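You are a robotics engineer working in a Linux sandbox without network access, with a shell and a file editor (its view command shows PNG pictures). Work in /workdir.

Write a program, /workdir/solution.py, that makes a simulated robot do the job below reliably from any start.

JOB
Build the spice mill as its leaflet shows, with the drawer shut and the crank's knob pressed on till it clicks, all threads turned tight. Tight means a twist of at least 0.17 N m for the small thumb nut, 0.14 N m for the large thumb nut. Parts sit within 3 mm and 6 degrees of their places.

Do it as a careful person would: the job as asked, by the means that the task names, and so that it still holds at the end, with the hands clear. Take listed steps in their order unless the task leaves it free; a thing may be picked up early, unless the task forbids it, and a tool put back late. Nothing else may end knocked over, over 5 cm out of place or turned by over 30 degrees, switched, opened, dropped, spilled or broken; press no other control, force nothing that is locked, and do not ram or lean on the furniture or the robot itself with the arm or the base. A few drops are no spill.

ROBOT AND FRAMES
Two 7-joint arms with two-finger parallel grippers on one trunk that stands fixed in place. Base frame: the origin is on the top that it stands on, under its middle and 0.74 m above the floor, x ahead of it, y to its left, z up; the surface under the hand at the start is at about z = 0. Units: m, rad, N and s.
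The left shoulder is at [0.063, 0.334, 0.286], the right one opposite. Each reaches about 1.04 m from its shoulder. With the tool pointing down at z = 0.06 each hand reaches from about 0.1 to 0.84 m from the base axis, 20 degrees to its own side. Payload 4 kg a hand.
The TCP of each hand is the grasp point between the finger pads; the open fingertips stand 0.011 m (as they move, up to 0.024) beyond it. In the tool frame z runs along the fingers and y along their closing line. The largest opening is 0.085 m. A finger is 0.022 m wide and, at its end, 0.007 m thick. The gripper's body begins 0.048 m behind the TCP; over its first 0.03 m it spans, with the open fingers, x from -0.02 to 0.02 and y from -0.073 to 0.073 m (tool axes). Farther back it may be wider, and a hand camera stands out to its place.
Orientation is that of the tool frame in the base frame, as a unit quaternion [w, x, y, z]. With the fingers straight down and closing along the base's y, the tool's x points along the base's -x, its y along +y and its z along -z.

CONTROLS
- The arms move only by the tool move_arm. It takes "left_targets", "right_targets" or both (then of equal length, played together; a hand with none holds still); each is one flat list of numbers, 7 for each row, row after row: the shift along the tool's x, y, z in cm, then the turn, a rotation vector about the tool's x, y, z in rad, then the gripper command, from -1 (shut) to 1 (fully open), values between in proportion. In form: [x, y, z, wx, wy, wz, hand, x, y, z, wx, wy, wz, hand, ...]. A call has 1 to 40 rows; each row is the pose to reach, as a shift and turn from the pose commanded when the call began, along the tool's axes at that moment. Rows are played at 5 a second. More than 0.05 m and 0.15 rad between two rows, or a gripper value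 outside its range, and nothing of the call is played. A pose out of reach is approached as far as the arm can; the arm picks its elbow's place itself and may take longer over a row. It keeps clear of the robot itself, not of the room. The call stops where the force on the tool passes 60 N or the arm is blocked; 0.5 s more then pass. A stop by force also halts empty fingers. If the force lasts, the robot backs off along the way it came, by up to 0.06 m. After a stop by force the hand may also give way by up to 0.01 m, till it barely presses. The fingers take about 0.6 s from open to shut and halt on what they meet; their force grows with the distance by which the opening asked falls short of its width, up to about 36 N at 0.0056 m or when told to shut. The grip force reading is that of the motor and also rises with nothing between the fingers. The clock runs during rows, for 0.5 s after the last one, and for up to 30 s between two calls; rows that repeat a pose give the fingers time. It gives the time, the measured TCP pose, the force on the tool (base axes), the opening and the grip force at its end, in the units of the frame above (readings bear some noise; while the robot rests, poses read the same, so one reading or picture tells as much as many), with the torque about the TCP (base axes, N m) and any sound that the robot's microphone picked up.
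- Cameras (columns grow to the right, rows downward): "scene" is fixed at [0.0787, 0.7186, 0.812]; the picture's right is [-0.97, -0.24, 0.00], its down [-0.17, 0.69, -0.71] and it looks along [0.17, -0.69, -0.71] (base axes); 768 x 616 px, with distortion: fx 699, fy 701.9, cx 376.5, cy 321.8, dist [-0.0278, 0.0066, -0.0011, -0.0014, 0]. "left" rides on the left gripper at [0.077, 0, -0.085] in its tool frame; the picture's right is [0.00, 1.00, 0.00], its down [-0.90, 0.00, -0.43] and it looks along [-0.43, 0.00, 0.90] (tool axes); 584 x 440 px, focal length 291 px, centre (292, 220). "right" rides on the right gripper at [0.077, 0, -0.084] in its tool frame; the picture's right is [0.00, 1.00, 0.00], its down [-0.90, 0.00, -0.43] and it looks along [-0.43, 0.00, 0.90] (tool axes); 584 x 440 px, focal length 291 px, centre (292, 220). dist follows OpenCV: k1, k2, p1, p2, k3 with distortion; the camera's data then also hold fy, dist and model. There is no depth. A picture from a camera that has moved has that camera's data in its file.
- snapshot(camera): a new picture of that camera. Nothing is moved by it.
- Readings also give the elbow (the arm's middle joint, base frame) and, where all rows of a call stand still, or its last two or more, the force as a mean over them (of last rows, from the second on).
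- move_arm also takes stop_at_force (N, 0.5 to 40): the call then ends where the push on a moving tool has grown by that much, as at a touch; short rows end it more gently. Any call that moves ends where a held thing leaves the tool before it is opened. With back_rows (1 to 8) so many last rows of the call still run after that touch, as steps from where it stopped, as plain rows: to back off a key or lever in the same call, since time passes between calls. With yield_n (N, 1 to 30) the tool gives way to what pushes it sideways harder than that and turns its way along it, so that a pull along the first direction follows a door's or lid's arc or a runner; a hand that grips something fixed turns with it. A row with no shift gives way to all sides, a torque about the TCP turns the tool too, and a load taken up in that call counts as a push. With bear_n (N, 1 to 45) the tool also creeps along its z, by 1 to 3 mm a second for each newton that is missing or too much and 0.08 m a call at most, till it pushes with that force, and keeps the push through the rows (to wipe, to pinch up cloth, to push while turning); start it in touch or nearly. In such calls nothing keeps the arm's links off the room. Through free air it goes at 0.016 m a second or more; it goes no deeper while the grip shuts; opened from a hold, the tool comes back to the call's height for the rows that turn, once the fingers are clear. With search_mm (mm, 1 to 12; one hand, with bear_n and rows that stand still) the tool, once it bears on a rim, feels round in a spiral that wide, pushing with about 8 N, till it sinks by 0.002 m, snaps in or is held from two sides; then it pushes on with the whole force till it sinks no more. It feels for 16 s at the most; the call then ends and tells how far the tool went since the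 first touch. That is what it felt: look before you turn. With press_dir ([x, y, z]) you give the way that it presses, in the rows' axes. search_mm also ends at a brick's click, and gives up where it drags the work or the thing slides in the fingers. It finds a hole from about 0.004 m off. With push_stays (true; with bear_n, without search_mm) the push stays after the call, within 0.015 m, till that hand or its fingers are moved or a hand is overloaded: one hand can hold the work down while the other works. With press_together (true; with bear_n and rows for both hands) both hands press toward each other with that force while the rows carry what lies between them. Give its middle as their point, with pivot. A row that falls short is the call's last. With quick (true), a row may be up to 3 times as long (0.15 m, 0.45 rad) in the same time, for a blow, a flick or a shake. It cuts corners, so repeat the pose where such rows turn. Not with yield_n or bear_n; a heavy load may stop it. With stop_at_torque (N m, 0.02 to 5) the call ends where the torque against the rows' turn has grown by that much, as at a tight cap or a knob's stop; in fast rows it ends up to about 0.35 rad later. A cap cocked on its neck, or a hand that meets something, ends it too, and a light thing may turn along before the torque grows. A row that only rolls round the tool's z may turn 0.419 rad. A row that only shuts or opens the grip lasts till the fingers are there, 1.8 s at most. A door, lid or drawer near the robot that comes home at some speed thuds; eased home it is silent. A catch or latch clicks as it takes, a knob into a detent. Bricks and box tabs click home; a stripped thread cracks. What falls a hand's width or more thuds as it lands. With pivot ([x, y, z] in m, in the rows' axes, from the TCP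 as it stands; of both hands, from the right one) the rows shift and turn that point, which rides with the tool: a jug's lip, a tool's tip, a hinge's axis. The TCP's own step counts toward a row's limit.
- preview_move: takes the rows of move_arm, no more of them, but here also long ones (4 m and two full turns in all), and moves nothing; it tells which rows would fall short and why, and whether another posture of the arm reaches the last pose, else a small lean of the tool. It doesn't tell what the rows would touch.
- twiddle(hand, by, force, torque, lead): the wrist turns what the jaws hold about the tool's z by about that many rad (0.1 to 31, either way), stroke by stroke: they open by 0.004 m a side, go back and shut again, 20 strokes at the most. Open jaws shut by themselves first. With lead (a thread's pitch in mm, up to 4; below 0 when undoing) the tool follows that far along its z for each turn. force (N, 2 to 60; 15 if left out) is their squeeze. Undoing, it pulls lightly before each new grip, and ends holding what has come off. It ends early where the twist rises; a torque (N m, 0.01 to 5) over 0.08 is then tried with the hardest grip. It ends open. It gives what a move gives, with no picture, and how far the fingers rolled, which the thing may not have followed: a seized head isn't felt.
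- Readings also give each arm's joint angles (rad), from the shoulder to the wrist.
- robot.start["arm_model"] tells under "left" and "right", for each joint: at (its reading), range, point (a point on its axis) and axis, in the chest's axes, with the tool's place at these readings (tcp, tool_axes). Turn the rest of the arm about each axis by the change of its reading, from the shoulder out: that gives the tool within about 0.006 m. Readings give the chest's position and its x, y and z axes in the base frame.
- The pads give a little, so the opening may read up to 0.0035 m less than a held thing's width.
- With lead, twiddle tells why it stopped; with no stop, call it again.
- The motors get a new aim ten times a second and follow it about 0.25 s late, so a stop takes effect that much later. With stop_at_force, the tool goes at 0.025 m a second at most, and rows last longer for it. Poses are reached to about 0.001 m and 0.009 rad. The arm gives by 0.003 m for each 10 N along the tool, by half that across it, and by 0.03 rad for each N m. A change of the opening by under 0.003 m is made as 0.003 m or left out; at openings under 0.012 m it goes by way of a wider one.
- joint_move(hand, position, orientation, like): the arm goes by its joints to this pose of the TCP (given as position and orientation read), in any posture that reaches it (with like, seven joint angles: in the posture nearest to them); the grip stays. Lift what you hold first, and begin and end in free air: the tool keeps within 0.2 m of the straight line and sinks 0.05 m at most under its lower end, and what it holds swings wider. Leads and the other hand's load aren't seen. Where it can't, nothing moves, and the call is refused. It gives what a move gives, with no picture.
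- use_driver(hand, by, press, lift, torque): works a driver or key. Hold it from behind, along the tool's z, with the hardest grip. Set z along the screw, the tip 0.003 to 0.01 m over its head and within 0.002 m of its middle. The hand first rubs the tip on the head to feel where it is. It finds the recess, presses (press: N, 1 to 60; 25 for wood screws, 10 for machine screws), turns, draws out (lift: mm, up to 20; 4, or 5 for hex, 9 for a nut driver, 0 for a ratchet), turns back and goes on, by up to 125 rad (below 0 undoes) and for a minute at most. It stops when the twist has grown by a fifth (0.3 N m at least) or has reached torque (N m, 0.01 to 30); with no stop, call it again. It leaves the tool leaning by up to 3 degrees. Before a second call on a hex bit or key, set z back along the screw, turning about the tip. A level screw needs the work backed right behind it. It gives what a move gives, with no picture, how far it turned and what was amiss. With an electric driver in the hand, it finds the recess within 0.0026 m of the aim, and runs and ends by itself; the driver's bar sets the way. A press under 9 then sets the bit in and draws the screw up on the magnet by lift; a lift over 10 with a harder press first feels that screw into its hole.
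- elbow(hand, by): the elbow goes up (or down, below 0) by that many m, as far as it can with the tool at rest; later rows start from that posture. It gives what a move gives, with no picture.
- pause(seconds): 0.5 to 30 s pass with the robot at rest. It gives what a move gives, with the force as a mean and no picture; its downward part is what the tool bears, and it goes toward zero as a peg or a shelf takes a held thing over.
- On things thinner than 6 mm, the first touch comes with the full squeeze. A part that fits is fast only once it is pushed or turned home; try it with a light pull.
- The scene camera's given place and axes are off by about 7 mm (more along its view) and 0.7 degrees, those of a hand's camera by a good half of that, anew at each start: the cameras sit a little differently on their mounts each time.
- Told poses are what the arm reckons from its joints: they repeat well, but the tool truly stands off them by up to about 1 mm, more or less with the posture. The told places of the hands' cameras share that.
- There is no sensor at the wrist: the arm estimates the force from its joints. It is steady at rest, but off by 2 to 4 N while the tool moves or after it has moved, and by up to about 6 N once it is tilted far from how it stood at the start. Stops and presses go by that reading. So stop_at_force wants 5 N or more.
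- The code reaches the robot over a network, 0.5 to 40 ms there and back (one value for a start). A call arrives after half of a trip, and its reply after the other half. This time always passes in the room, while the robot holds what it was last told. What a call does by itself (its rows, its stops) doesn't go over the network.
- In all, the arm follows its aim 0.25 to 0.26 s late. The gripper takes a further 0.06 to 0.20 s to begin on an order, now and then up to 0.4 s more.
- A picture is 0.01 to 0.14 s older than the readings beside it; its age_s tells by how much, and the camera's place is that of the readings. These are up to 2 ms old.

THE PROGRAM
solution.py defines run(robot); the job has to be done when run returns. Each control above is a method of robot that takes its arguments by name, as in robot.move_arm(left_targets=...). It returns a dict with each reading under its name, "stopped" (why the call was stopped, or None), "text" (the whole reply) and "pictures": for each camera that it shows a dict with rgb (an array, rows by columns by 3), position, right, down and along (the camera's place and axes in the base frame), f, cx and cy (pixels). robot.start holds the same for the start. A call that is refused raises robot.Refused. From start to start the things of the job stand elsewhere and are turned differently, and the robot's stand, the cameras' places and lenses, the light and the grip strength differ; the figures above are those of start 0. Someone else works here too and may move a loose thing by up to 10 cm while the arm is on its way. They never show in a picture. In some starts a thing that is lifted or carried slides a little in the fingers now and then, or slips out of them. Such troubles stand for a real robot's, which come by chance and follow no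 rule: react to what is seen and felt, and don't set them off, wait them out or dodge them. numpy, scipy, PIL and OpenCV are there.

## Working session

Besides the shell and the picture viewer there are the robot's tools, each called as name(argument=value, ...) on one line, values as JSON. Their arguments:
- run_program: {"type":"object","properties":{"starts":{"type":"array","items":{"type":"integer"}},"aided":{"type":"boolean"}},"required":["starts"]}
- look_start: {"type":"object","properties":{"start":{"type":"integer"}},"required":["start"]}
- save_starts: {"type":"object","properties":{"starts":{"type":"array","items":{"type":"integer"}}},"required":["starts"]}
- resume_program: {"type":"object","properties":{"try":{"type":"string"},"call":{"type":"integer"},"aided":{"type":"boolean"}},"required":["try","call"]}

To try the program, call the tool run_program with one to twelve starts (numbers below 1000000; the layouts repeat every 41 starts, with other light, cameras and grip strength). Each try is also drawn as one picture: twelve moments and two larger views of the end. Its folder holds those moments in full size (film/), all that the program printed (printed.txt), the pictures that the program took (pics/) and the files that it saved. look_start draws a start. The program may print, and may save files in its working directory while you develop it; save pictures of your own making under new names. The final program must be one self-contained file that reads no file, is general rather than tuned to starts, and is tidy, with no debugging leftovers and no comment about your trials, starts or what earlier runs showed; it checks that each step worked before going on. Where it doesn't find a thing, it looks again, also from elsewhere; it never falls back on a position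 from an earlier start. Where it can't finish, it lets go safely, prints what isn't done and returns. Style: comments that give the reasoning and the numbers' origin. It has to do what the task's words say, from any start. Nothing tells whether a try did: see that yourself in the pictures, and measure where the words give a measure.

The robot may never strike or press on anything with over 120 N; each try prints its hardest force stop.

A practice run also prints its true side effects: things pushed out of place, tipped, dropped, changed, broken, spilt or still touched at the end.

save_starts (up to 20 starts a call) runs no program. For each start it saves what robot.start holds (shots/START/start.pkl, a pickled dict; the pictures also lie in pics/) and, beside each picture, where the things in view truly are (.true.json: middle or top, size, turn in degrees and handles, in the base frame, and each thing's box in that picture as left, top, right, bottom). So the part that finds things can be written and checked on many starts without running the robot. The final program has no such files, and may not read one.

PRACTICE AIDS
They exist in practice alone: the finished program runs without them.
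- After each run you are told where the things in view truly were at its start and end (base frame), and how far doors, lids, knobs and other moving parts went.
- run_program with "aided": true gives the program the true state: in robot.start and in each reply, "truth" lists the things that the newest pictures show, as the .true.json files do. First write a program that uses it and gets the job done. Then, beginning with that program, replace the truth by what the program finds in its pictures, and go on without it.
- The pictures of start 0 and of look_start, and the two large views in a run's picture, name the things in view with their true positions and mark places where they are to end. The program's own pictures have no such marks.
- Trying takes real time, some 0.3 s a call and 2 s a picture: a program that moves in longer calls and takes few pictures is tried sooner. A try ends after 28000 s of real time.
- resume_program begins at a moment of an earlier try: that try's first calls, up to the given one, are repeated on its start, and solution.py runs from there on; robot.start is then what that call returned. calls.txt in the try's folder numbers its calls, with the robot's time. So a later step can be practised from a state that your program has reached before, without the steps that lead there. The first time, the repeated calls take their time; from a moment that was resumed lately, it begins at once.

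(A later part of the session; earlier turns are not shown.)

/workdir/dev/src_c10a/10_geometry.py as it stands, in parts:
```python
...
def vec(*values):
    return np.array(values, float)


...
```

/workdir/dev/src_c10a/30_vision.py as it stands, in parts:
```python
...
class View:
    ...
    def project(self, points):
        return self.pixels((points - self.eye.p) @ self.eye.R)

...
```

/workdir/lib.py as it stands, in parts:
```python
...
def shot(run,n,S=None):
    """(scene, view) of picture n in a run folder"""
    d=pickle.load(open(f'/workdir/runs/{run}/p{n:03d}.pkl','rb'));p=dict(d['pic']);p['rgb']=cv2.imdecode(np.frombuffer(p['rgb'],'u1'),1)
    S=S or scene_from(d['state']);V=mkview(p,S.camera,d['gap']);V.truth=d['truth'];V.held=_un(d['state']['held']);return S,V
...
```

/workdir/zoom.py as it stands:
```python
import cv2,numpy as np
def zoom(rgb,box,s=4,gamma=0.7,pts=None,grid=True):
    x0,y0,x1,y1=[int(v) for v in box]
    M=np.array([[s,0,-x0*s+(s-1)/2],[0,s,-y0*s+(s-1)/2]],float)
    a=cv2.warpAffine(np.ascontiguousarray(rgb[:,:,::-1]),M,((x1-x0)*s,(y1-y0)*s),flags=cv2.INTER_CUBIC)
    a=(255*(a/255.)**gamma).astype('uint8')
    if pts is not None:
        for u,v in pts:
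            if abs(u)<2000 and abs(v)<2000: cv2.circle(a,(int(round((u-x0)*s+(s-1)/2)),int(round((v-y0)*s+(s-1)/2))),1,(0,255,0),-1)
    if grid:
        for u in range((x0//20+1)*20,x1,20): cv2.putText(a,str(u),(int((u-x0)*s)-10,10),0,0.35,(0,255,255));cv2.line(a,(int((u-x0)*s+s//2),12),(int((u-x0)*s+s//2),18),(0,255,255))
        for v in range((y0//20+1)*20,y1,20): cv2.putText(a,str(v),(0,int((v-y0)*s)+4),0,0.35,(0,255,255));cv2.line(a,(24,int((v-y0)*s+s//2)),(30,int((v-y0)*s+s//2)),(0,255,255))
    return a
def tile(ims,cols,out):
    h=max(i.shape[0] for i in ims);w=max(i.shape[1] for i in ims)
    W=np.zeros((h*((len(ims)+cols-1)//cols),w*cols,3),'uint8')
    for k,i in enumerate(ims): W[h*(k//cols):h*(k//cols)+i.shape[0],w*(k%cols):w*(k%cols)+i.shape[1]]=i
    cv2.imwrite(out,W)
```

```bash
cd /workdir && n=$(grep -n "LAY collar" runs/031_start33/log.txt | cut -d: -f1); sed -n "$n,\$p" runs/031_start33/log.txt | grep -v "move_arm" | cut -c1-170 | head -90; cat lib.py
```

```text
LAY collar 1.57
MOVE collar ASIDE cost 1.22 hold 26.0 from [369.9, -394.5, 26.1] yaw 2.356 lean -0.800 to [395.4, 63.4, 26.3] yaw 2.618 lean 0.771
  454 t1399.5 joint_move {'hand': 'right', 'like': [-0.21, 0.05, 0.0, 1.87, -0.0, 1.22, -0.58]} [369.3, -394.6, 289.9] yaw 2.356 lean 0.003 F[0.0, -1.2, 0.5] g39.2 q[-0.0
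  456 PIC
refit collar q 0.81 moved [0.2, 0.7, 0.0] 0.054 
let_go [23.4, 257.1, 13.7] yaw 2.620 up [-0.867, 0.498, -0.001]
  467 PIC
refit collar q 0.46 moved [-2.8, -6.6, 0.0] 0.04 
HUNT collar [415.2, 43.7, 13.0] yaw 2.658 up [-0.885, 0.465, 0.0]
  470 t1428.0 joint_move {'hand': 'right', 'like': [0.67, 0.57, 0.0, 1.1, -0.0, 1.47, -1.2]} [481.2, 5.5, 300.1] yaw 2.613 lean -0.005 F[0.9, -0.8, 1.8] g85.1 q[0.7, 0.6,
  471 PIC
  473 t1433.4 joint_move {'hand': 'right', 'like': [0.85, 0.72, 0.0, 0.82, -0.0, 1.6, 0.2]} [451.5, 114.8, 299.6] yaw -2.092 lean -0.001 F[-0.5, -1.7, 0.9] g85.1 q[0.8, 0
  474 PIC
search collar floor 0.000 q 0.39 [415.3, 52.8, 0.0] yaw 0.007 up [0.0, 0.0, 1.0] 
search collar floor 0.066 q 0.30 [409.7, -265.9, 79.0] yaw -2.969 up [-0.985, -0.172, 0.0] 
search collar floor 0.111 q 0.24 [457.0, -188.1, 123.8] yaw 3.111 up [-1.0, 0.031, 0.0] 
search collar floor 0.152 q 0.21 [372.3, -162.1, 165.0] yaw -0.841 up [0.667, -0.745, 0.0] 
  476 t1441.4 joint_move {'hand': 'right', 'like': [0.97, 0.47, 0.0, 1.26, -0.0, 1.41, 1.65]} [342.1, 85.6, 299.6] yaw -0.526 lean -0.001 F[0.9, -0.7, -0.3] g85.1 q[1.0, 
  477 PIC
search collar floor 0.000 q 0.51 [408.0, 49.0, 13.0] yaw -0.600 up [0.825, -0.565, 0.0] 
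search collar floor 0.066 q 0.30 [409.7, -265.9, 79.0] yaw -2.969 up [-0.985, -0.172, 0.0] 
search collar floor 0.111 q 0.24 [457.0, -188.1, 123.8] yaw 3.111 up [-1.0, 0.031, 0.0] 
search collar floor 0.152 q 0.16 [378.4, -167.5, 165.0] yaw 2.230 up [-0.613, 0.79, 0.0] 
  479 t1450.0 joint_move {'hand': 'right', 'like': [0.73, 0.63, 0.0, 0.99, -0.0, 1.52, 2.72]} [480.5, 42.2, 300.0] yaw 0.297 lean -0.001 F[0.2, -0.5, 1.8] g85.1 q[0.7, 0.
  480 PIC
  482 t1467.3 joint_move {'hand': 'right', 'like': [0.28, 0.34, 0.0, 1.46, -0.0, 1.34, -2.82]} [489.8, -207.7, 299.9] yaw 0.603 lean 0.001 F[-0.3, 0.0, 0.3] g85.1 q[0.3, 
  483 PIC
  485 t1470.2 joint_move {'hand': 'right', 'like': [-0.23, 0.28, 0.0, 1.55, -0.0, 1.31, -2.61]} [469.8, -428.4, 299.9] yaw 0.301 lean -0.002 F[0.2, -1.6, 0.2] g85.1 q[-0.
  486 PIC
  488 t1481.7 joint_move {'hand': 'right', 'like': [-0.59, -0.17, 0.0, 2.04, -0.0, 1.28, 0.89]} [249.7, -458.1, 300.2] yaw -2.845 lean 0.001 F[0.1, -2.2, 1.0] g85.1 q[-0.
  489 PIC
  491 t1486.5 joint_move {'hand': 'right', 'like': [0.57, -0.18, 0.0, 2.04, -0.0, 1.28, -0.27]} [250.0, -207.5, 300.1] yaw -2.845 lean 0.001 F[1.2, -1.6, 1.1] g85.1 q[0.5
  492 PIC
  494 t1489.8 joint_move {'hand': 'right', 'like': [1.14, 0.31, 0.0, 1.51, -0.0, 1.32, -0.84]} [239.9, 62.6, 299.7] yaw -2.845 lean 0.000 F[0.2, -2.6, 0.0] g85.1 q[1.1, 0
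  495 PIC
search collar floor 0.000 q 0.42 [456.3, -291.1, 13.0] yaw 2.825 up [-0.95, 0.311, 0.0] (6.8s)
search collar floor 0.066 q 0.35 [436.7, -191.4, 79.0] yaw 0.038 up [0.999, 0.038, 0.0] (3.4s)
search collar floor 0.111 q 0.29 [446.8, -158.4, 123.8] yaw -3.019 up [-0.992, -0.123, 0.0] 
search collar floor 0.152 q 0.32 [445.2, -277.5, 165.0] yaw 3.127 up [-1.0, 0.014, 0.0] 
MOVE collar ASIDE cost 5.62 hold 26.9 from [462.8, -291.6, 35.3] yaw 2.966 lean -0.450 to [264.8, 30.6, 35.3] yaw 2.966 lean -0.450
  496 t1519.9 joint_move {'hand': 'right', 'like': [0.1, 0.22, 0.0, 1.66, -0.0, 1.26, -0.27]} [449.7, -292.0, 289.8] yaw 2.965 lean 0.004 F[-0.2, -1.4, 0.9] g85.1 q[0.1, 
  498 PIC
refit collar q 0.00 moved None None 
HUNT collar [456.3, -291.1, 13.0] yaw 2.825 up [-0.95, 0.311, 0.0]
  501 t1527.9 joint_move {'hand': 'right', 'like': [0.06, 0.31, 0.0, 1.52, -0.0, 1.32, -0.24]} [490.1, -304.0, 299.2] yaw 2.967 lean -0.006 F[-0.5, -1.7, 0.6] g84.8 q[0.1
  502 PIC
  504 t1533.2 joint_move {'hand': 'right', 'like': [0.28, 0.29, 0.0, 1.54, -0.0, 1.31, 1.11]} [466.1, -210.8, 299.8] yaw -1.745 lean -0.003 F[1.0, -1.4, -0.5] g84.8 q[0.2
  505 PIC
search collar floor 0.000 q 0.46 [444.1, -113.6, 13.0] yaw 0.027 up [1.0, 0.027, 0.0] 
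search collar floor 0.066 q 0.31 [442.9, -269.9, 79.0] yaw -0.003 up [1.0, -0.003, 0.0] 
search collar floor 0.111 q 0.27 [459.1, -167.4, 123.8] yaw 2.922 up [-0.976, 0.217, 0.0] 
search collar floor 0.152 q 0.28 [450.5, -226.6, 165.0] yaw 0.071 up [0.997, 0.071, 0.0] 
  507 t1542.2 joint_move {'hand': 'right', 'like': [0.17, 0.05, 0.0, 1.84, -0.0, 1.26, 2.8]} [373.3, -276.1, 300.4] yaw -0.172 lean -0.004 F[0.6, -1.3, 0.9] g84.8 q[0.1, 
  508 PIC
search collar floor 0.000 q 0.46 [444.1, -113.6, 13.0] yaw 0.027 up [1.0, 0.027, 0.0] 
search collar floor 0.066 q 0.31 [442.9, -269.9, 79.0] yaw -0.003 up [1.0, -0.003, 0.0] 
search collar floor 0.111 q 0.21 [449.7, -221.2, 123.8] yaw -0.345 up [0.941, -0.339, 0.0] 
search collar floor 0.152 q 0.21 [347.4, -298.7, 165.0] yaw -1.572 up [-0.001, -1.0, 0.0] 
  510 t1550.4 joint_move {'hand': 'right', 'like': [0.73, 0.63, 0.0, 0.99, -0.0, 1.52, 2.72]} [479.5, 42.6, 300.1] yaw 0.299 lean -0.001 F[0.3, -3.6, 0.7] g84.8 q[0.7, 0.
  511 PIC
  513 t1567.7 joint_move {'hand': 'right', 'like': [0.28, 0.34, 0.0, 1.46, -0.0, 1.34, -2.82]} [490.2, -207.3, 300.0] yaw 0.603 lean -0.001 F[0.8, -1.9, 0.6] g84.8 q[0.3,
  514 PIC
  516 t1570.6 joint_move {'hand': 'right', 'like': [-0.23, 0.28, 0.0, 1.55, -0.0, 1.31, -2.61]} [470.0, -428.1, 300.1] yaw 0.297 lean -0.004 F[0.0, -1.1, 0.7] g84.8 q[-0.
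  517 PIC
  519 t1582.1 joint_move {'hand': 'right', 'like': [-0.59, -0.17, 0.0, 2.04, -0.0, 1.28, 0.89]} [250.1, -457.5, 300.4] yaw -2.845 lean 0.001 F[0.5, -1.0, 0.5] g84.8 q[-0.
  520 PIC
  522 t1586.9 joint_move {'hand': 'right', 'like': [0.57, -0.18, 0.0, 2.04, -0.0, 1.28, -0.27]} [249.6, -208.3, 299.7] yaw -2.846 lean -0.001 F[1.7, -2.0, -0.5] g84.8 q[0
  523 PIC
  525 t1590.1 joint_move {'hand': 'right', 'like': [1.14, 0.31, 0.0, 1.51, -0.0, 1.32, -0.84]} [239.8, 62.6, 299.7] yaw -2.841 lean -0.001 F[1.2, -0.6, 0.5] g84.8 q[1.1, 
  526 PIC
search collar floor 0.000 q 0.37 [603.1, 12.0, 13.0] yaw -1.060 up [0.489, -0.872, 0.0] (6.3s)
search collar floor 0.066 q 0.29 [436.1, -218.0, 79.0] yaw 0.033 up [0.999, 0.033, 0.0] (3.4s)
search collar floor 0.111 q 0.21 [432.5, -176.2, 123.8] yaw -0.027 up [1.0, -0.027, 0.0] (3.2s)
search collar floor 0.152 q 0.17 [436.3, -262.1, 165.0] yaw 0.006 up [1.0, 0.006, 0.0] 
  528 t1614.7 joint_move {'hand': 'right', 'like': [0.73, 0.63, 0.0, 0.99, -0.0, 1.52, 1.82]} [480.3, 42.5, 300.5] yaw -0.606 lean 0.003 F[-0.7, -1.3, 1.2] g84.8 q[0.7, 0
  529 PIC
  531 t1617.5 joint_move {'hand': 'right', 'like': [0.28, 0.34, 0.0, 1.46, -0.0, 1.34, 2.26]} [489.9, -208.1, 300.5] yaw -0.597 lean 0.002 F[-0.7, -0.4, 0.2] g84.8 q[0.3,
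  532 PIC
  534 t1620.4 joint_move {'hand': 'right', 'like': [-0.23, 0.28, 0.0, 1.55, -0.0, 1.31, 2.78]} [469.6, -428.2, 300.1] yaw -0.597 lean 0.001 F[-0.1, -2.6, 0.3] g84.8 q[-0.
  535 PIC
  537 t1629.9 joint_move {'hand': 'right', 'like': [-0.59, -0.17, 0.0, 2.04, -0.0, 1.28, -0.01]} [250.2, -457.4, 300.2] yaw 2.543 lean 0.004 F[0.4, -2.7, 0.4] g84.8 q[-0.
  538 PIC
  540 t1634.7 joint_move {'hand': 'right', 'like': [0.57, -0.18, 0.0, 2.04, -0.0, 1.28, -1.17]} [249.9, -207.9, 299.6] yaw 2.543 lean 0.004 F[0.7, -2.3, 0.7] g84.8 q[0.5,
  541 PIC
  543 t1637.9 joint_move {'hand': 'right', 'like': [1.14, 0.31, 0.0, 1.51, -0.0, 1.32, -1.74]} [239.3, 63.0, 299.4] yaw 2.540 lean -0.001 F[0.7, -2.2, 0.0] g84.8 q[1.1, 0
  544 PIC
search collar floor 0.000 q 0.34 [411.4, 50.3, 0.0] yaw -0.045 up [0.0, 0.0, 1.0] (9.3s)
search collar floor 0.066 q 0.30 [436.3, -189.9, 79.0] yaw 0.027 up [1.0, 0.027, 0.0] (5.1s)
search collar floor 0.111 q 0.23 [386.2, -259.5, 110.8] yaw -0.013 up [0.0, 0.0, 1.0] (5.7s)
search collar floor 0.152 q 0.19 [435.8, -182.0, 165.0] yaw -0.046 up [0.999, -0.046, 0.0] (5.1s)
import glob,pickle,json,time,sys
for f in sorted(glob.glob('/workdir/src/*.py')): exec(compile(open(f).read(),f,'exec'))
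from zoom import zoom,tile
np.set_printoptions(suppress=True,linewidth=220,precision=3)
def pics(d,pat='[sm][0-9]'): return {f.split('/')[-1][:-4]:pickle.load(open(f,'rb')) for f in sorted(glob.glob(f'{d}/{pat}.pkl'))}
TN={'mill drawer':DRAWER,'lower burr':LOWER_BURR,'copper bush':BUSH,'upper burr':UPPER_BURR,'green burr ring':RING,'hopper':HOPPER,'pillar':PILLAR,'red fibre washer':WASHER,'hopper lid':LID,'crank':CRANK,'steel collar':COLLAR,'small thumb nut':SMALL_NUT,'large thumb nut':LARGE_NUT,'crank knob':KNOB}
def truth(start):
    out=[]
    for f in glob.glob(f'/workdir/shots/{start%41}/pics/*.true.json'):
        for t in json.load(open(f))['things']:
            if t['name'] in TN and not any(u['name']==t['name'] and u['centre']==t['centre'] for u in out): out.append(t)
    res=[]
    for t in out:
        k=TN[t['name']];yaw=np.radians(t['yaw'])+(PI/2 if k is DRAWER else 0)
        R=rot_z(yaw)
        if k is KNOB: R=R@rot_y(PI/2)
        p=vec(*t['centre'])-R@k.middle
        if k is not KNOB: p[2]=0
        res.append(Thing(k,Pose(p,R)))
    return res
def draw(view,things,screens=(),s=2,box=None,gamma=.7):
    pts=[view.outline(t.shape,t.pose,[u for u in screens if u is not t]).pixels for t in things]
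    pts=np.vstack(pts)
    if box is None: box=(0,0,584,440)
    if box=='auto': box=(*(pts.min(0)-12),*(pts.max(0)+12))
    if s is None: s=max(1,int(420/max(box[2]-box[0],box[3]-box[1])))
    rgb=view.rgb.copy();rgb[view.open==0]=rgb[view.open==0]*0.7+(0,0,40)
    return zoom(rgb,box,s,gamma,pts,grid=False)
def mkview(p,cam,gap=None):
    V=View(p,cam,p.get('gap',0.085) if gap is None else gap);V.rgb=p['rgb'];return V
CAL=pickle.load(open('/workdir/cal.pkl','rb'))
def tabletint(V):
    G=level_shifts(.2,.01)*(1,1.5,0)+(.3,-.1,0);px=V.project(G);px=px[look_up(V.open,px)>0]
    return np.median(look_up(tint(V.smooth),px),0)
def setup(s,pat='s[0-9]'):
    c=CAL[s];cam=Camera();cam.fix=c[:6];cam.slack=2
    Vs=[mkview(p,cam,0.085) for p in pics(f'/workdir/runs/005_start{s}',pat).values()];cam.table=tabletint(Vs[0])
    return cam,Vs,Thing(MILL,Pose((c[6],c[7],0),rot_z(c[8])))
def compare(S,s):
    T=truth(s);out=[]
    for p in S.parts:
        c=[t for t in T if t.shape is p.kind]
        if p.pose is None: out.append(f'{p.kind.name} MISSING q={getattr(p,"quality",0):.2f}');continue
        if not c: out.append(f'{p.kind.name}:{getattr(p,"quality",0):.2f} ?');continue
        t=min(c,key=lambda t:norm(t.middle-p.middle));e=norm((t.middle-p.middle)[:2])*1e3
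        tu=p.kind.turns or (1 if p.kind is KNOB else 0);ye=np.degrees(wrap(t.pose.yaw-p.pose.yaw,2*PI/tu)) if tu else 0
        out.append(f'{p.kind.name[:9]}:{getattr(p,"quality",0):.2f}'+(f' **{e:.1f}mm {ye:.0f}deg' if e>1.6 or abs(ye)>3 else ''))
    return ' | '.join(out)
def load(s,pat='s[0-6]'):
    S=Scene();c,m,l,S.counter=pickle.load(open(f'/workdir/v/room{s}.pkl','rb'));S.camera.__dict__.update(c)
    S.mill=Thing(MILL,Pose(m['p'],m['R']));S.leaflet=Thing(LEAFLET,Pose(l['p'],l['R']))
    return S,[mkview(p,S.camera,0.085) for p in pics(f'/workdir/runs/005_start{s}',pat).values()]
def _un(d): return None if d is None else Pose(d[0],np.array(d[1]))
def scene_from(d):
    S=Scene();S.camera.__dict__.update({k:np.array(v) if isinstance(v,list) else v for k,v in d['camera'].items()})
    S.mill=d['mill'] and Thing(MILL,_un(d['mill']));S.leaflet=d['leaflet'] and Thing(LEAFLET,_un(d['leaflet']));S.counter=d['counter']
    for p,e in zip(S.parts,d['parts']): p.pose,p.state,p.fell=_un(e['pose']),e['state'],e['fell']
    S.strays=[np.array(s) for s in d['strays']];S.d=d;return S
def shot(run,n,S=None):
    """(scene, view) of picture n in a run folder"""
    d=pickle.load(open(f'/workdir/runs/{run}/p{n:03d}.pkl','rb'));p=dict(d['pic']);p['rgb']=cv2.imdecode(np.frombuffer(p['rgb'],'u1'),1)
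    S=S or scene_from(d['state']);V=mkview(p,S.camera,d['gap']);V.truth=d['truth'];V.held=_un(d['state']['held']);return S,V
def part_of(S,name,i=0): return [p for p in S.parts if p.kind.name.startswith(name)][i]
def save(name,im):
    from PIL import Image
    (im if hasattr(im,'save') else Image.fromarray(np.asarray(im).astype('u1'))).save('/workdir/v/'+name)
```

```bash
cd /workdir && cat src/30_vision.py
```

```text
# ---------------------------------------------------------------- pictures

class Camera:
    """How the hand camera truly sits: its told place, corrected by `fix` (shift, turn)."""

    TOLD = Pose(vec(78.0, 1.8, -84.6) * MM, rot_y(-0.4445) @ rot_z(PI / 2))

    def __init__(self):
        self.fix = np.zeros(6)
        self.slack = 15     # px by which the fingers may show off their place; less once calibrated
        self.table = None   # the bare table's tint in this light; colours are judged against it


def tint(rgb):
    """Log ratios red to green and green to blue, which shade hardly changes, and log brightness."""
    level = np.log(rgb + 6)
    return np.dstack([level[..., 0] - level[..., 1], level[..., 1] - level[..., 2], level.mean(2)])


# Hue (degrees), its tolerance and the least saturation of each finish, in the plane of the two
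# ratios with the table at zero. Measured on the parts; steel and black have no hue.
HUES = {'red': (12, 12, 0.6), 'walnut': (36, 16, 0.15), 'copper': (42, 13, 0.3),
        'wood': (57, 10, 0.25), 'brass': (78, 17, 0.45), 'green': (140, 40, 0.08)}


def disc(radius):
    return cv2.getStructuringElement(cv2.MORPH_ELLIPSE, (2 * radius + 1,) * 2)


def look_up(image, pixels):
    """Interpolated values of an image at an array of (column, row); zero outside it."""
    shape = pixels.shape[:-1] + image.shape[2:]
    if not pixels.size:
        return np.zeros(shape, image.dtype)
    grid = np.ascontiguousarray(pixels, 'f4').reshape(-1, pixels.shape[-2], 2)
    return cv2.remap(image, grid, None, cv2.INTER_LINEAR).reshape(shape)


class Outline:
    """Sample points on a shape's visible edges: in its frame, in the picture, and their normals."""

    def __init__(self, points, pixels, normals, finishes, share=1.0):
        self.points, self.pixels, self.normals = points, pixels, normals
        self.finishes, self.share = finishes, share

    def only(self, keep):
        return Outline(self.points[keep], self.pixels[keep], self.normals[keep],
                       self.finishes[keep], keep.mean() if keep.size else 0.0)


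class View:
    """One picture of the hand camera."""

    def __init__(self, picture, camera, gap):
        self.camera, self.gap = camera, gap
        self.f, self.centre = picture['f'], vec(picture['cx'], picture['cy']) - 0.5
        u, _, v = np.linalg.svd(np.array([picture[k] for k in ('right', 'down', 'along')]).T)
        self.told = Pose(picture['position'], u @ v)
        self.tool = self.told * Camera.TOLD.inverse()
        self.smooth = cv2.GaussianBlur(picture['rgb'].astype('f4'), (0, 0), 0.7)
        self.refresh()

    def refresh(self):
        """Take over the camera's present correction, and mask what the fingers cover."""
        self.eye = self.told * Pose().nudged(self.camera.fix)
        self.open = np.ones(self.smooth.shape[:2], np.uint8)
        self.open[:2] = self.open[-2:] = self.open[:, :2] = self.open[:, -2:] = 0
        fingers = [self.tool(piece) for piece in gripper(self.gap).pieces]
        self.open = self.without(fingers, self.camera.slack)

    def without(self, bodies, slack):
        """The open part of the picture, less these convex bodies and `slack` px round them."""
        covered = np.zeros_like(self.open)
        for points in bodies:
            seen = (points - self.eye.p) @ self.eye.R
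            front, back = seen[seen[:, 2] > 0.01, None], seen[seen[:, 2] <= 0.01]
            if len(front):      # what lies behind the camera is cut off
                cuts = front + (back - front) * (0.01 - front[..., 2:]) / (back - front)[..., 2:]
                seen = np.vstack([front[:, 0], cuts.reshape(-1, 3)])
                hull = cv2.convexHull(self.pixels(seen).round().astype('i4'))
                cv2.fillConvexPoly(covered, hull, 1)
        return self.open * (1 - cv2.dilate(covered, disc(slack)))

    def pixels(self, seen):
        return seen[..., :2] / np.maximum(seen[..., 2:], 0.01) * self.f + self.centre

    def project(self, points):
        return self.pixels((points - self.eye.p) @ self.eye.R)

    def faces(self, point, radius):
        """Whether any of a ball can be in the picture."""
        seen = (point - self.eye.p) @ self.eye.R
        return (np.abs(seen[:2]) < seen[2] * self.centre / self.f + 1.4 * radius).all()

    def edges(self, shape, pose, eye=None, most=500):
        """The edges that `shape` would show at `pose` if nothing else were in the way."""
        seen = (eye or self.eye).inverse() * pose
        loops = [solid.points[cv2.convexHull(self.pixels(seen(solid.points)).astype('f4'),
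                                             returnPoints=False)[:, 0]]
                 for solid in shape.solids] + shape.rims
        finishes = [solid.finish for solid in shape.solids] + [''] * len(shape.rims)
        finishes = np.repeat(finishes, [len(loop) for loop in loops])
        starts, ends = np.vstack(loops), np.vstack([np.roll(loop, -1, 0) for loop in loops])
        along = self.pixels(seen(ends)) - self.pixels(seen(starts))
        lengths = norm(along) + 1e-9
        total = np.cumsum(lengths)
        marks = np.arange(0, total[-1], max(2.0, total[-1] / most))
        i = np.searchsorted(total, marks)
        points = ends[i] + (starts[i] - ends[i]) * ((total[i] - marks) / lengths[i])[:, None]
        own = np.ones(len(i), bool)
        for solid in shape.solids:
            own &= ~solid.hides(seen.inverse().p, points, -0.25 * MM)
        outward = along[i][:, ::-1] * (1, -1) / lengths[i, None]
        return Outline(points, self.pixels(seen(points)), outward, finishes[i]).only(own)

    def outline(self, shape, pose, screens=(), eye=None, outer=False):
        """Those edges, less what the fingers or the things in `screens` hide.

        With `outer`, only the silhouette of the whole: it is the one edge that a wide search
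        can't mix up with its neighbours.
        """
        eye = eye or self.eye
        edges = self.edges(shape, pose, eye)
        keep = (look_up(self.open, edges.pixels) > 0) | (shape is PAD_SIDES)
        if outer:
            beside = np.c_[(edges.pixels + 2 * edges.normals - self.centre) / self.f, keep * 0 + 1]
            into = pose.inverse() * eye
            for solid in shape.solids:
                keep &= ~solid.hides(into.p, into(beside), 0)
        for other in screens:
            if in_line(eye.p, pose(shape.middle), shape.radius, other):
                into = other.pose.inverse()
                points = (into * pose)(edges.points)
                for solid in other.shape.solids:
                    keep[keep] = ~solid.hides(into(eye.p), points[keep], 0.8 * MM)
        return edges.only(keep)

    @cached_property
    def grain(self):
        """Edge directions as a doubled-angle field: length 1 on a clear edge, 0 on a plain face."""
        level = np.log(self.smooth + 30)
        dx, dy = (cv2.Sobel(level, -1, *order) / 8 for order in ((1, 0), (0, 1)))
        power = (dx * dx + dy * dy).sum(2)
        faint = max(6 * np.median(power), 0.03 ** 2)
        field = np.dstack([(dx * dx - dy * dy).sum(2), 2 * (dx * dy).sum(2)])
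        return field / (power + faint)[..., None].astype('f4')

    @cached_property
    def soft_grain(self):
        return cv2.GaussianBlur(self.grain, (0, 0), 1.5)

    @cached_property
    def colours(self):
        """For each finish, where the picture could show it; and where it shows bare table."""
        a, b, level = np.moveaxis(tint(self.smooth) - self.camera.table, -1, 0)
        hue, saturation = np.degrees(np.arctan2(b, a)), np.hypot(a, b)
        maps = {name: (np.abs(hue - middle) < tolerance) & (saturation > least)
                for name, (middle, tolerance, least) in HUES.items()}
        maps['steel'] = saturation < 0.2
        maps['black'] = (saturation < 0.2) & (level < -0.2)
        maps['paper'] = (saturation < 0.3) & (level > 0)
        # Bare table is grey and smooth over a large area; a steel face is grey and smooth too, but
        # its edge cuts it off from the rest.
        plain = (saturation < 0.2) & (level > -1.1) & (norm(self.soft_grain) < 0.3)
        plain = cv2.morphologyEx(plain.astype('u1'), cv2.MORPH_OPEN, disc(2))
        _, labels, sizes, _ = cv2.connectedComponentsWithStats(plain, connectivity=4)
        maps['table'] = (plain > 0) & (sizes[labels, cv2.CC_STAT_AREA] > 2500)
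        return {name: where.astype('f4') for name, where in maps.items()}

    def agreement(self, outline, pixels, mask, grain):
        """How well an outline, drawn at `pixels` (any number of times), fits edges and colours.

        Gives the fit, from 0 to 1, and the share of the outline that lies in `mask`.
        """
        nx, ny = outline.normals.T
        shown = look_up(mask, pixels).astype('f4')
        field = look_up(grain, pixels)
        aligned = (shown * field[..., 0]) @ (nx * nx - ny * ny) + (shown * field[..., 1]) @ (2 * nx * ny)
        inside = pixels - (2.5 * outline.normals).astype('f4')
        coloured = sum((shown * look_up(self.colours[finish], inside)) @ (outline.finishes == finish)
                       for finish in set(outline.finishes) - {''})
        edge = aligned / (shown.sum(-1) + 1)
        colour = (coloured + 1) / (shown @ (outline.finishes != '') + 2)
        return np.maximum(edge, 0) * np.minimum(0.3 + colour, 1), shown.mean(-1)

    def edge_offsets(self, outline, reach):
        """Along each normal, how far off the best edge within `reach` px is, and how strong."""
        steps = spread(reach + 1, 0.5)
        across = outline.pixels[:, None] + outline.normals[:, None] * steps[:, None]
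        profile = look_up(self.smooth, across)
        slope, steps = norm(profile[:, 2:] - profile[:, :-2]), steps[2:-2]
        before, here, after = slope[:, :-2], slope[:, 1:-1], slope[:, 2:]
        merit = here * (here >= before) * (here >= after) * np.exp(-0.5 * (steps / reach) ** 2)
        best = np.arange(len(merit)), merit.argmax(1)
        a, b, c = before[best], here[best], after[best]
        between = np.clip(0.25 * (a - c) / np.minimum(a - 2 * b + c, -1e-6), -0.5, 0.5)
        return steps[best[1]] + between, merit[best]


def in_line(eye, middle, radius, other):
    """Whether `other` can overlap a ball, as seen from the eye."""
    a, b = middle - eye, other.middle - eye
    return norm(a / norm(a) - b / norm(b)) < 1.1 * (radius / norm(a) + other.shape.radius / norm(b))


class Thing:
    """A shape somewhere in the base frame."""

    def __init__(self, shape, pose):
        self.shape, self.pose = shape, pose

    @property
    def middle(self):
        return self.pose(self.shape.middle)

    @property
    def bodies(self):
        return [self.pose(solid.points) for solid in self.shape.solids]


def adjust(sights, doubt, reaches):
    """Move models onto the edges in pictures (Gauss-Newton, with outliers weighted down).

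    A sight is (view, shape, screens, used, place); place(x) gives the camera's pose and the
    shape's, and depends on the numbers x[used]. `doubt` is how far each number may be from zero.
    `reaches` are the search widths, in px, of the rounds.
    """
    x = np.zeros(len(doubt))
    for reach in reaches:
        stiffness, pull = np.diag(1 / doubt ** 2), -x / doubt ** 2
        for view, shape, screens, used, place in sights:
            eye, pose = place(x)
            outline = view.outline(shape, pose, screens, eye, outer=reach > 3 or shape is MILL)
            if len(outline.points) < 8:
                continue
            offsets, strength = view.edge_offsets(outline, reach)
            slopes = []
            for k in used:
                eye, pose = place(x + 1e-5 * (np.arange(len(x)) == k))
                moved = view.pixels((eye.inverse() * pose)(outline.points)) - outline.pixels
                slopes.append((moved * outline.normals).sum(1) / 1e-5)
            # A slope of 12 grey levels a pixel counts as a full edge, good to 0.7 px.
            weight = (np.minimum(strength / 12, 1) / 0.7) ** 2 / (1 + (offsets / (0.3 * reach)) ** 2)
            slopes = np.array(slopes)
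            stiffness[np.ix_(used, used)] += (slopes * weight) @ slopes.T
            pull[used] += (slopes * weight) @ offsets
        x = x + np.linalg.solve(stiffness, pull)
    return x



def freedoms(shifts=(), turns=()):
    """Ways in which a fit may move a thing; the length of each is how far it is expected to."""
    return np.array([np.r_[way, 0, 0, 0] for way in shifts] + [np.r_[0, 0, 0, way] for way in turns])


ON_TABLE = freedoms([(5 * MM, 0, 0), (0, 5 * MM, 0)], [(0, 0, 0.15)])


def fit(shape, pose, views, screens, free=ON_TABLE, reaches=(4, 3, 2, 1.5)):
    """The pose near `pose` at which the shape lies best on the edges in these pictures."""
    middle = pose(shape.middle)

    def placer(view):
        return lambda x: (view.eye, pose.nudged(x @ free, middle))

    sights = [(view, shape, screens, range(len(free)), placer(view))
              for view in views if view.faces(middle, shape.radius)]
    return pose.nudged(adjust(sights, np.ones(len(free)), reaches) @ free, middle)


def match(shape, pose, views, screens):
    """How well the pictures show the shape at `pose` (0 to 1), and how many times over they should."""
    total, shown = 0.0, 0.0
    for view in views:
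        if view.faces(pose(shape.middle), shape.radius):
            outline = view.outline(shape, pose, screens)
            if len(outline.points) >= 8:
                quality, _ = view.agreement(outline, outline.pixels, view.open, view.grain)
                total, shown = total + quality * outline.share, shown + outline.share
    return total / (shown + 0.05), shown


def scan(shape, pose, shifts, views, masks):
    """A quick, soft `match` of the shape at many small shifts from `pose`."""
    total, shown = np.zeros(len(shifts)), np.zeros(len(shifts))
    for view, mask in zip(views, masks):
        if view.faces(pose(shape.middle), shape.radius + norm(shifts).max()):
            edges = view.edges(shape, pose, most=100)
            seen = ((view.eye.inverse() * pose)(edges.points).T.astype('f4')[:, None]
                    + (shifts @ view.eye.R).T.astype('f4')[:, :, None])
            pixels = np.dstack([seen[k] / np.maximum(seen[2], 0.01) * view.f + float(view.centre[k])
                                for k in (0, 1)])
            quality, share = view.agreement(edges, pixels, mask, view.soft_grain)
            total, shown = total + quality * share, shown + share
    return total / (shown + 0.4)


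def level_shifts(reach, step):
    return np.array([(x, y, 0) for x in spread(reach, step) for y in spread(reach, step)])


SPOT = 20 * MM      # each of the `spots` stands for the places this far round it


def spots(finish, height, size, zone, views, masks, most):
    """Places in `zone` (x range, y range) that show a patch of this finish, at this height."""
    step = 4 * MM
    cells = np.stack(np.meshgrid(*(np.arange(*ends, step) for ends in zone), [height]), -1)[:, :, 0]
    total, shown = np.zeros(cells.shape[:2]), np.zeros(cells.shape[:2])
    for view, mask in zip(views, masks):
        pixels = view.project(cells)
        if finish not in HUES:      # the blurred, shaded seam round any known thing is grey too
            mask = cv2.erode(mask, disc(5))
        total += look_up(view.colours[finish] * (1 - view.colours['table']) * mask, pixels)
        shown += look_up(mask, pixels)
    # What stands out from its surroundings counts: a wide area of the same colour is no part.
    near, far = (cv2.GaussianBlur(total / (shown + 0.2), (0, 0), width / step)
                 for width in (0.6 * size, size + 12 * MM))
    evidence, found = near - far, []
    while len(found) < most and evidence.max() > 0.05:
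        found.append(cells[np.unravel_index(evidence.argmax(), evidence.shape)])
        evidence[np.abs(cells - found[-1]).max(-1) < SPOT] = 0
    return [spot * (1, 1, 0) for spot in found]


def best_fits(shape, starts, shifts, views, masks, screens, most=5, reaches=(5, 3, 2, 1.5),
              allowed=lambda pose: True):
    """Scan round each group of poses, fit the best few closely: (quality, pose), best first."""
    leads = []
    for group in starts:
        scores = np.array([scan(shape, pose, shifts, views, masks) for pose in group])
        for _ in range(min(2, len(group))):     # a part may pass for itself turned end for end
            i, j = np.unravel_index(scores.argmax(), scores.shape)
            leads.append((scores[i, j], group[i].shifted(shifts[j])))
            scores[[group[i].angle_to(pose) < 1.2 for pose in group]] = -1
    fits = []
    for score, pose in sorted(leads, key=lambda lead: -lead[0])[:6 * most]:
        if len(fits) < most and score > 0.04 and not any(
                norm(pose.p - other.p) < 5 * MM and pose.angle_to(other) < 0.3 for _, other in fits):
            pose = fit(shape, pose, views, screens, reaches=reaches)
            if allowed(pose):
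                quality, shown = match(shape, pose, views, screens)
                fits.append((quality * min(1, shown / 0.6), pose))
    return sorted(fits, key=lambda found: -found[0])
```

```bash
cd /workdir && export OMP_NUM_THREADS=1 OPENBLAS_NUM_THREADS=1 && cat > t56.py <<'E'
from lib import *
run='031_start33'
ims=[];Vs=[]
for n in (467,471,474,477,480,495,511,544):
    S,V=shot(run,n);Vs.append(V)
    t=[t for t in V.truth if 'collar' in t['name']] if V.truth else []
    print(n,t and {k:t[0][k] for k in t[0] if k not in('box',)})
    px=V.project(vec(.411,.047,.013)[None])[0]
    ims.append(zoom(V.rgb,(px[0]-22,px[1]-22,px[0]+22,px[1]+22),8,.7,np.zeros((0,2)),grid=False))
tile(ims,4,'v/a.png')
E
python t56.py; grep -n "COLLAR\|WASHER =\|BUSH =" src/20_shapes.py
```

```text
467 {'name': 'steel collar', 'centre': [0.411, 0.047, 0.013], 'size': [0.026, 0.026, 0.008], 'yaw': -119.0, 'tilt': 90, 'foot_top_z': [-0.005, 0.031]}
471 {'name': 'steel collar', 'centre': [0.411, 0.047, 0.013], 'size': [0.026, 0.026, 0.008], 'yaw': -119.0, 'tilt': 90, 'foot_top_z': [-0.005, 0.031]}
474 {'name': 'steel collar', 'centre': [0.411, 0.047, 0.013], 'size': [0.026, 0.026, 0.008], 'yaw': -119.0, 'tilt': 90, 'foot_top_z': [-0.005, 0.031]}
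477 {'name': 'steel collar', 'centre': [0.411, 0.047, 0.013], 'size': [0.026, 0.026, 0.008], 'yaw': -119.0, 'tilt': 90, 'foot_top_z': [-0.005, 0.031]}
480 {'name': 'steel collar', 'centre': [0.411, 0.047, 0.013], 'size': [0.026, 0.026, 0.008], 'yaw': -119.0, 'tilt': 90, 'foot_top_z': [-0.005, 0.031]}
495 {'name': 'steel collar', 'centre': [0.411, 0.047, 0.013], 'size': [0.026, 0.026, 0.008], 'yaw': -119.0, 'tilt': 90, 'foot_top_z': [-0.005, 0.031]}
511 {'name': 'steel collar', 'centre': [0.411, 0.047, 0.013], 'size': [0.026, 0.026, 0.008], 'yaw': -119.0, 'tilt': 90, 'foot_top_z': [-0.005, 0.031]}
544 {'name': 'steel collar', 'centre': [0.411, 0.047, 0.013], 'size': [0.026, 0.026, 0.008], 'yaw': -119.0, 'tilt': 90, 'foot_top_z': [-0.005, 0.031]}
128:BUSH = tube('copper bush', 'copper', 9, 4.4, 10, 1.5)
131:WASHER = tube('washer', 'red', 11, 3.4, 8, 1.5, count=2)
132:COLLAR = tube('collar', 'steel', 13, 4.4, 8, 1.5)
182:         SMALL_NUT, BUSH, PILLAR, COLLAR]
```

View /workdir/v/a.png

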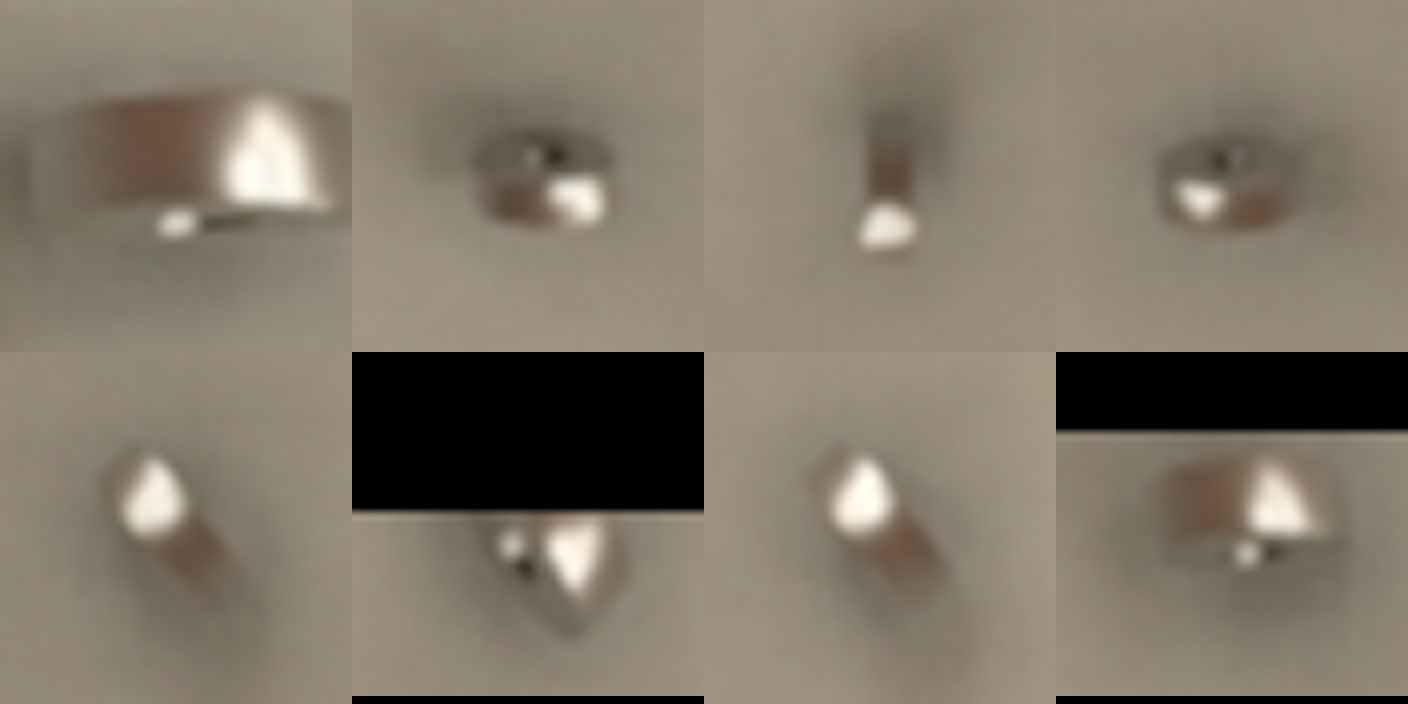

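```bash
cd /workdir && for s in 35 38 16 37 7 31 34 27 22; do echo == $s; grep -B1 -E "MISHAP" runs/031_start$s/log.txt | grep -A1 -v "MISHAP" | grep MISHAP | cut -c1-90 | sed 's/stopped in row.*//' | sort | uniq -c ; done; grep -c . runs/031_start35/log.txt; tail -22 runs/031_start35/log.txt | cut -c1-200
```

```text
== 35
      4 MISHAP Slip: 
== 38
      1 MISHAP Mishap: the jaws did not close on the part as they should
      6 MISHAP Slip: 
== 16
      2 MISHAP Mishap: the jaws did not close on the part as they should
      3 MISHAP Slip: 
== 37
      1 MISHAP Mishap: the jaws did not close on the part as they should
      2 MISHAP Slip: 
== 7
      2 MISHAP Mishap: the hopper stays caught
      1 MISHAP Slip: 
== 31
      1 MISHAP Mishap: the jaws did not close on the part as they should
      1 MISHAP Slip: 
== 34
== 27
== 22
      1 MISHAP Slip: 
1072
  778 t2334.9 move_arm  [389.8, -392.0, 248.7] yaw 0.530 lean -0.001 n3 err [-1.8, 1.2, -9.0] 0.010 F[-1.5, 1.4, -0.1] g0.0 q[-0.2, 0.1, 0.0, 1.9, -0.0, 1.1, -2.4]  
==== 16 straighten_crank knob call 778 t 2335
  779 t2336.4 move_arm  [389.7, -391.4, 290.4] yaw 0.530 lean 0.001 n5 err [-0.1, 0.6, 0.4] 0.004 F[-2.8, 1.2, -0.8] g0.0 q[-0.2, 0.1, 0.0, 1.8, -0.0, 1.2, -2.4]  
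  780 t2349.2 joint_move {'hand': 'right', 'like': [-0.18, 0.11, 0.0, 1.8, -0.0, 1.23, 1.75]} [394.9, -391.8, 289.6] yaw -1.576 lean 0.000 F[0.2, -0.2, -0.3] g0.0 q[-0.2, 0.1, -0.0, 1.8, 0.0, 1.2, 1.8
  781 t2350.8 move_arm  [394.5, -391.5, 253.6] yaw -1.568 lean 0.000 n5 err [-0.5, 0.4, 0.2] 0.006 F[-0.4, 0.7, -0.7] g51.6 q[-0.2, 0.1, -0.0, 1.9, 0.0, 1.1, 1.8]  
  782 t2353.7 move_arm {'stop_at_force': 10} [394.8, -391.9, 209.2] yaw -1.568 lean 0.000 n12 err [-0.2, -0.0, 0.8] 0.006 F[-0.1, 1.3, -1.2] g51.6 q[-0.2, 0.2, -0.0, 2.0, 0.0, 1.0, 1.8]  
  783 t2354.7 move_arm  [394.8, -391.9, 209.1] yaw -1.568 lean 0.000 n1 err [-0.2, -0.0, 0.7] 0.006 F[0.0, 1.3, -1.1] g46.7 q[-0.2, 0.2, -0.0, 2.0, 0.0, 1.0, 1.8]  
  784 t2355.6 move_arm  [394.8, -391.9, 209.1] yaw -1.568 lean 0.000 n1 err [-0.2, -0.0, 0.7] 0.006 F[0.0, 1.1, -1.1] g41.6 q[-0.2, 0.2, -0.0, 2.0, 0.0, 1.0, 1.8]  
  785 t2356.5 move_arm  [394.8, -391.9, 209.1] yaw -1.568 lean 0.000 n1 err [-0.2, -0.0, 0.7] 0.006 F[0.0, 1.2, -1.1] g36.4 q[-0.2, 0.2, -0.0, 2.0, 0.0, 1.0, 1.8]  
  786 t2357.5 move_arm  [394.8, -391.9, 209.1] yaw -1.568 lean 0.000 n1 err [-0.2, -0.0, 0.7] 0.006 F[0.1, 1.2, -1.2] g31.6 q[-0.2, 0.2, -0.0, 2.0, 0.0, 1.0, 1.8]  
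  787 t2358.4 move_arm  [394.8, -391.9, 209.1] yaw -1.568 lean 0.000 n1 err [-0.2, -0.0, 0.7] 0.006 F[-0.2, 1.2, -1.1] g26.4 q[-0.2, 0.2, -0.0, 2.0, 0.0, 1.0, 1.8]  
  788 t2359.7 move_arm  [394.8, -391.9, 209.1] yaw -1.568 lean 0.000 n1 err [-0.2, -0.0, 0.7] 0.006 F[-0.1, 1.2, -1.1] g25.6 q[-0.2, 0.2, -0.0, 2.0, 0.0, 1.0, 1.8]  
  789 t2360.6 move_arm  [394.8, -391.9, 209.1] yaw -1.568 lean 0.000 n1 err [-0.2, -0.0, 0.7] 0.006 F[0.0, 1.1, -1.1] g51.2 q[-0.2, 0.2, -0.0, 2.0, 0.0, 1.0, 1.8]  
  790 t2362.4 move_arm  [394.9, -391.8, 289.7] yaw -1.568 lean 0.000 n6 err [0.1, 0.1, -0.3] 0.006 F[-1.9, -0.3, -1.1] g51.2 q[-0.2, 0.1, -0.0, 1.8, 0.0, 1.2, 1.8]  
  791 t2363.5 move_arm  [394.8, -391.8, 289.5] yaw -1.568 lean 0.000 n1 err [0.0, 0.1, -0.5] 0.006 F[-2.2, -0.3, -1.2] g85.3 q[-0.2, 0.1, -0.0, 1.8, 0.0, 1.2, 1.8]  
  792 t2377.6 joint_move {'hand': 'right', 'like': [-0.09, -0.02, 0.0, 1.94, -0.0, 1.22, -2.9]} [345.1, -356.5, 289.9] yaw 0.154 lean -0.002 F[0.3, -0.5, 1.2] g85.3 q[-0.0, -0.0, 0.1, 1.9, 0.0, 1.2, -
  793 PIC
  794 t2378.4 move_arm  [345.1, -356.5, 289.8] yaw 0.154 lean -0.002 n1 err [0.0, 0.0, -0.1] 0.002 F[0.4, -0.5, 1.3] g85.3 q[-0.0, -0.0, 0.1, 1.9, 0.0, 1.2, -2.9]  
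  795 t2387.7 joint_move {'hand': 'right', 'like': [-0.07, 0.21, 0.0, 1.68, -0.0, 1.25, 0.07]} [444.8, -357.3, 290.0] yaw -3.140 lean -0.004 F[-3.9, 1.9, -1.2] g85.3 q[-0.1, 0.2, -0.0, 1.7, 0.0, 1.3, 
  796 PIC
sight_crank -0.010 
END 2387.7
```

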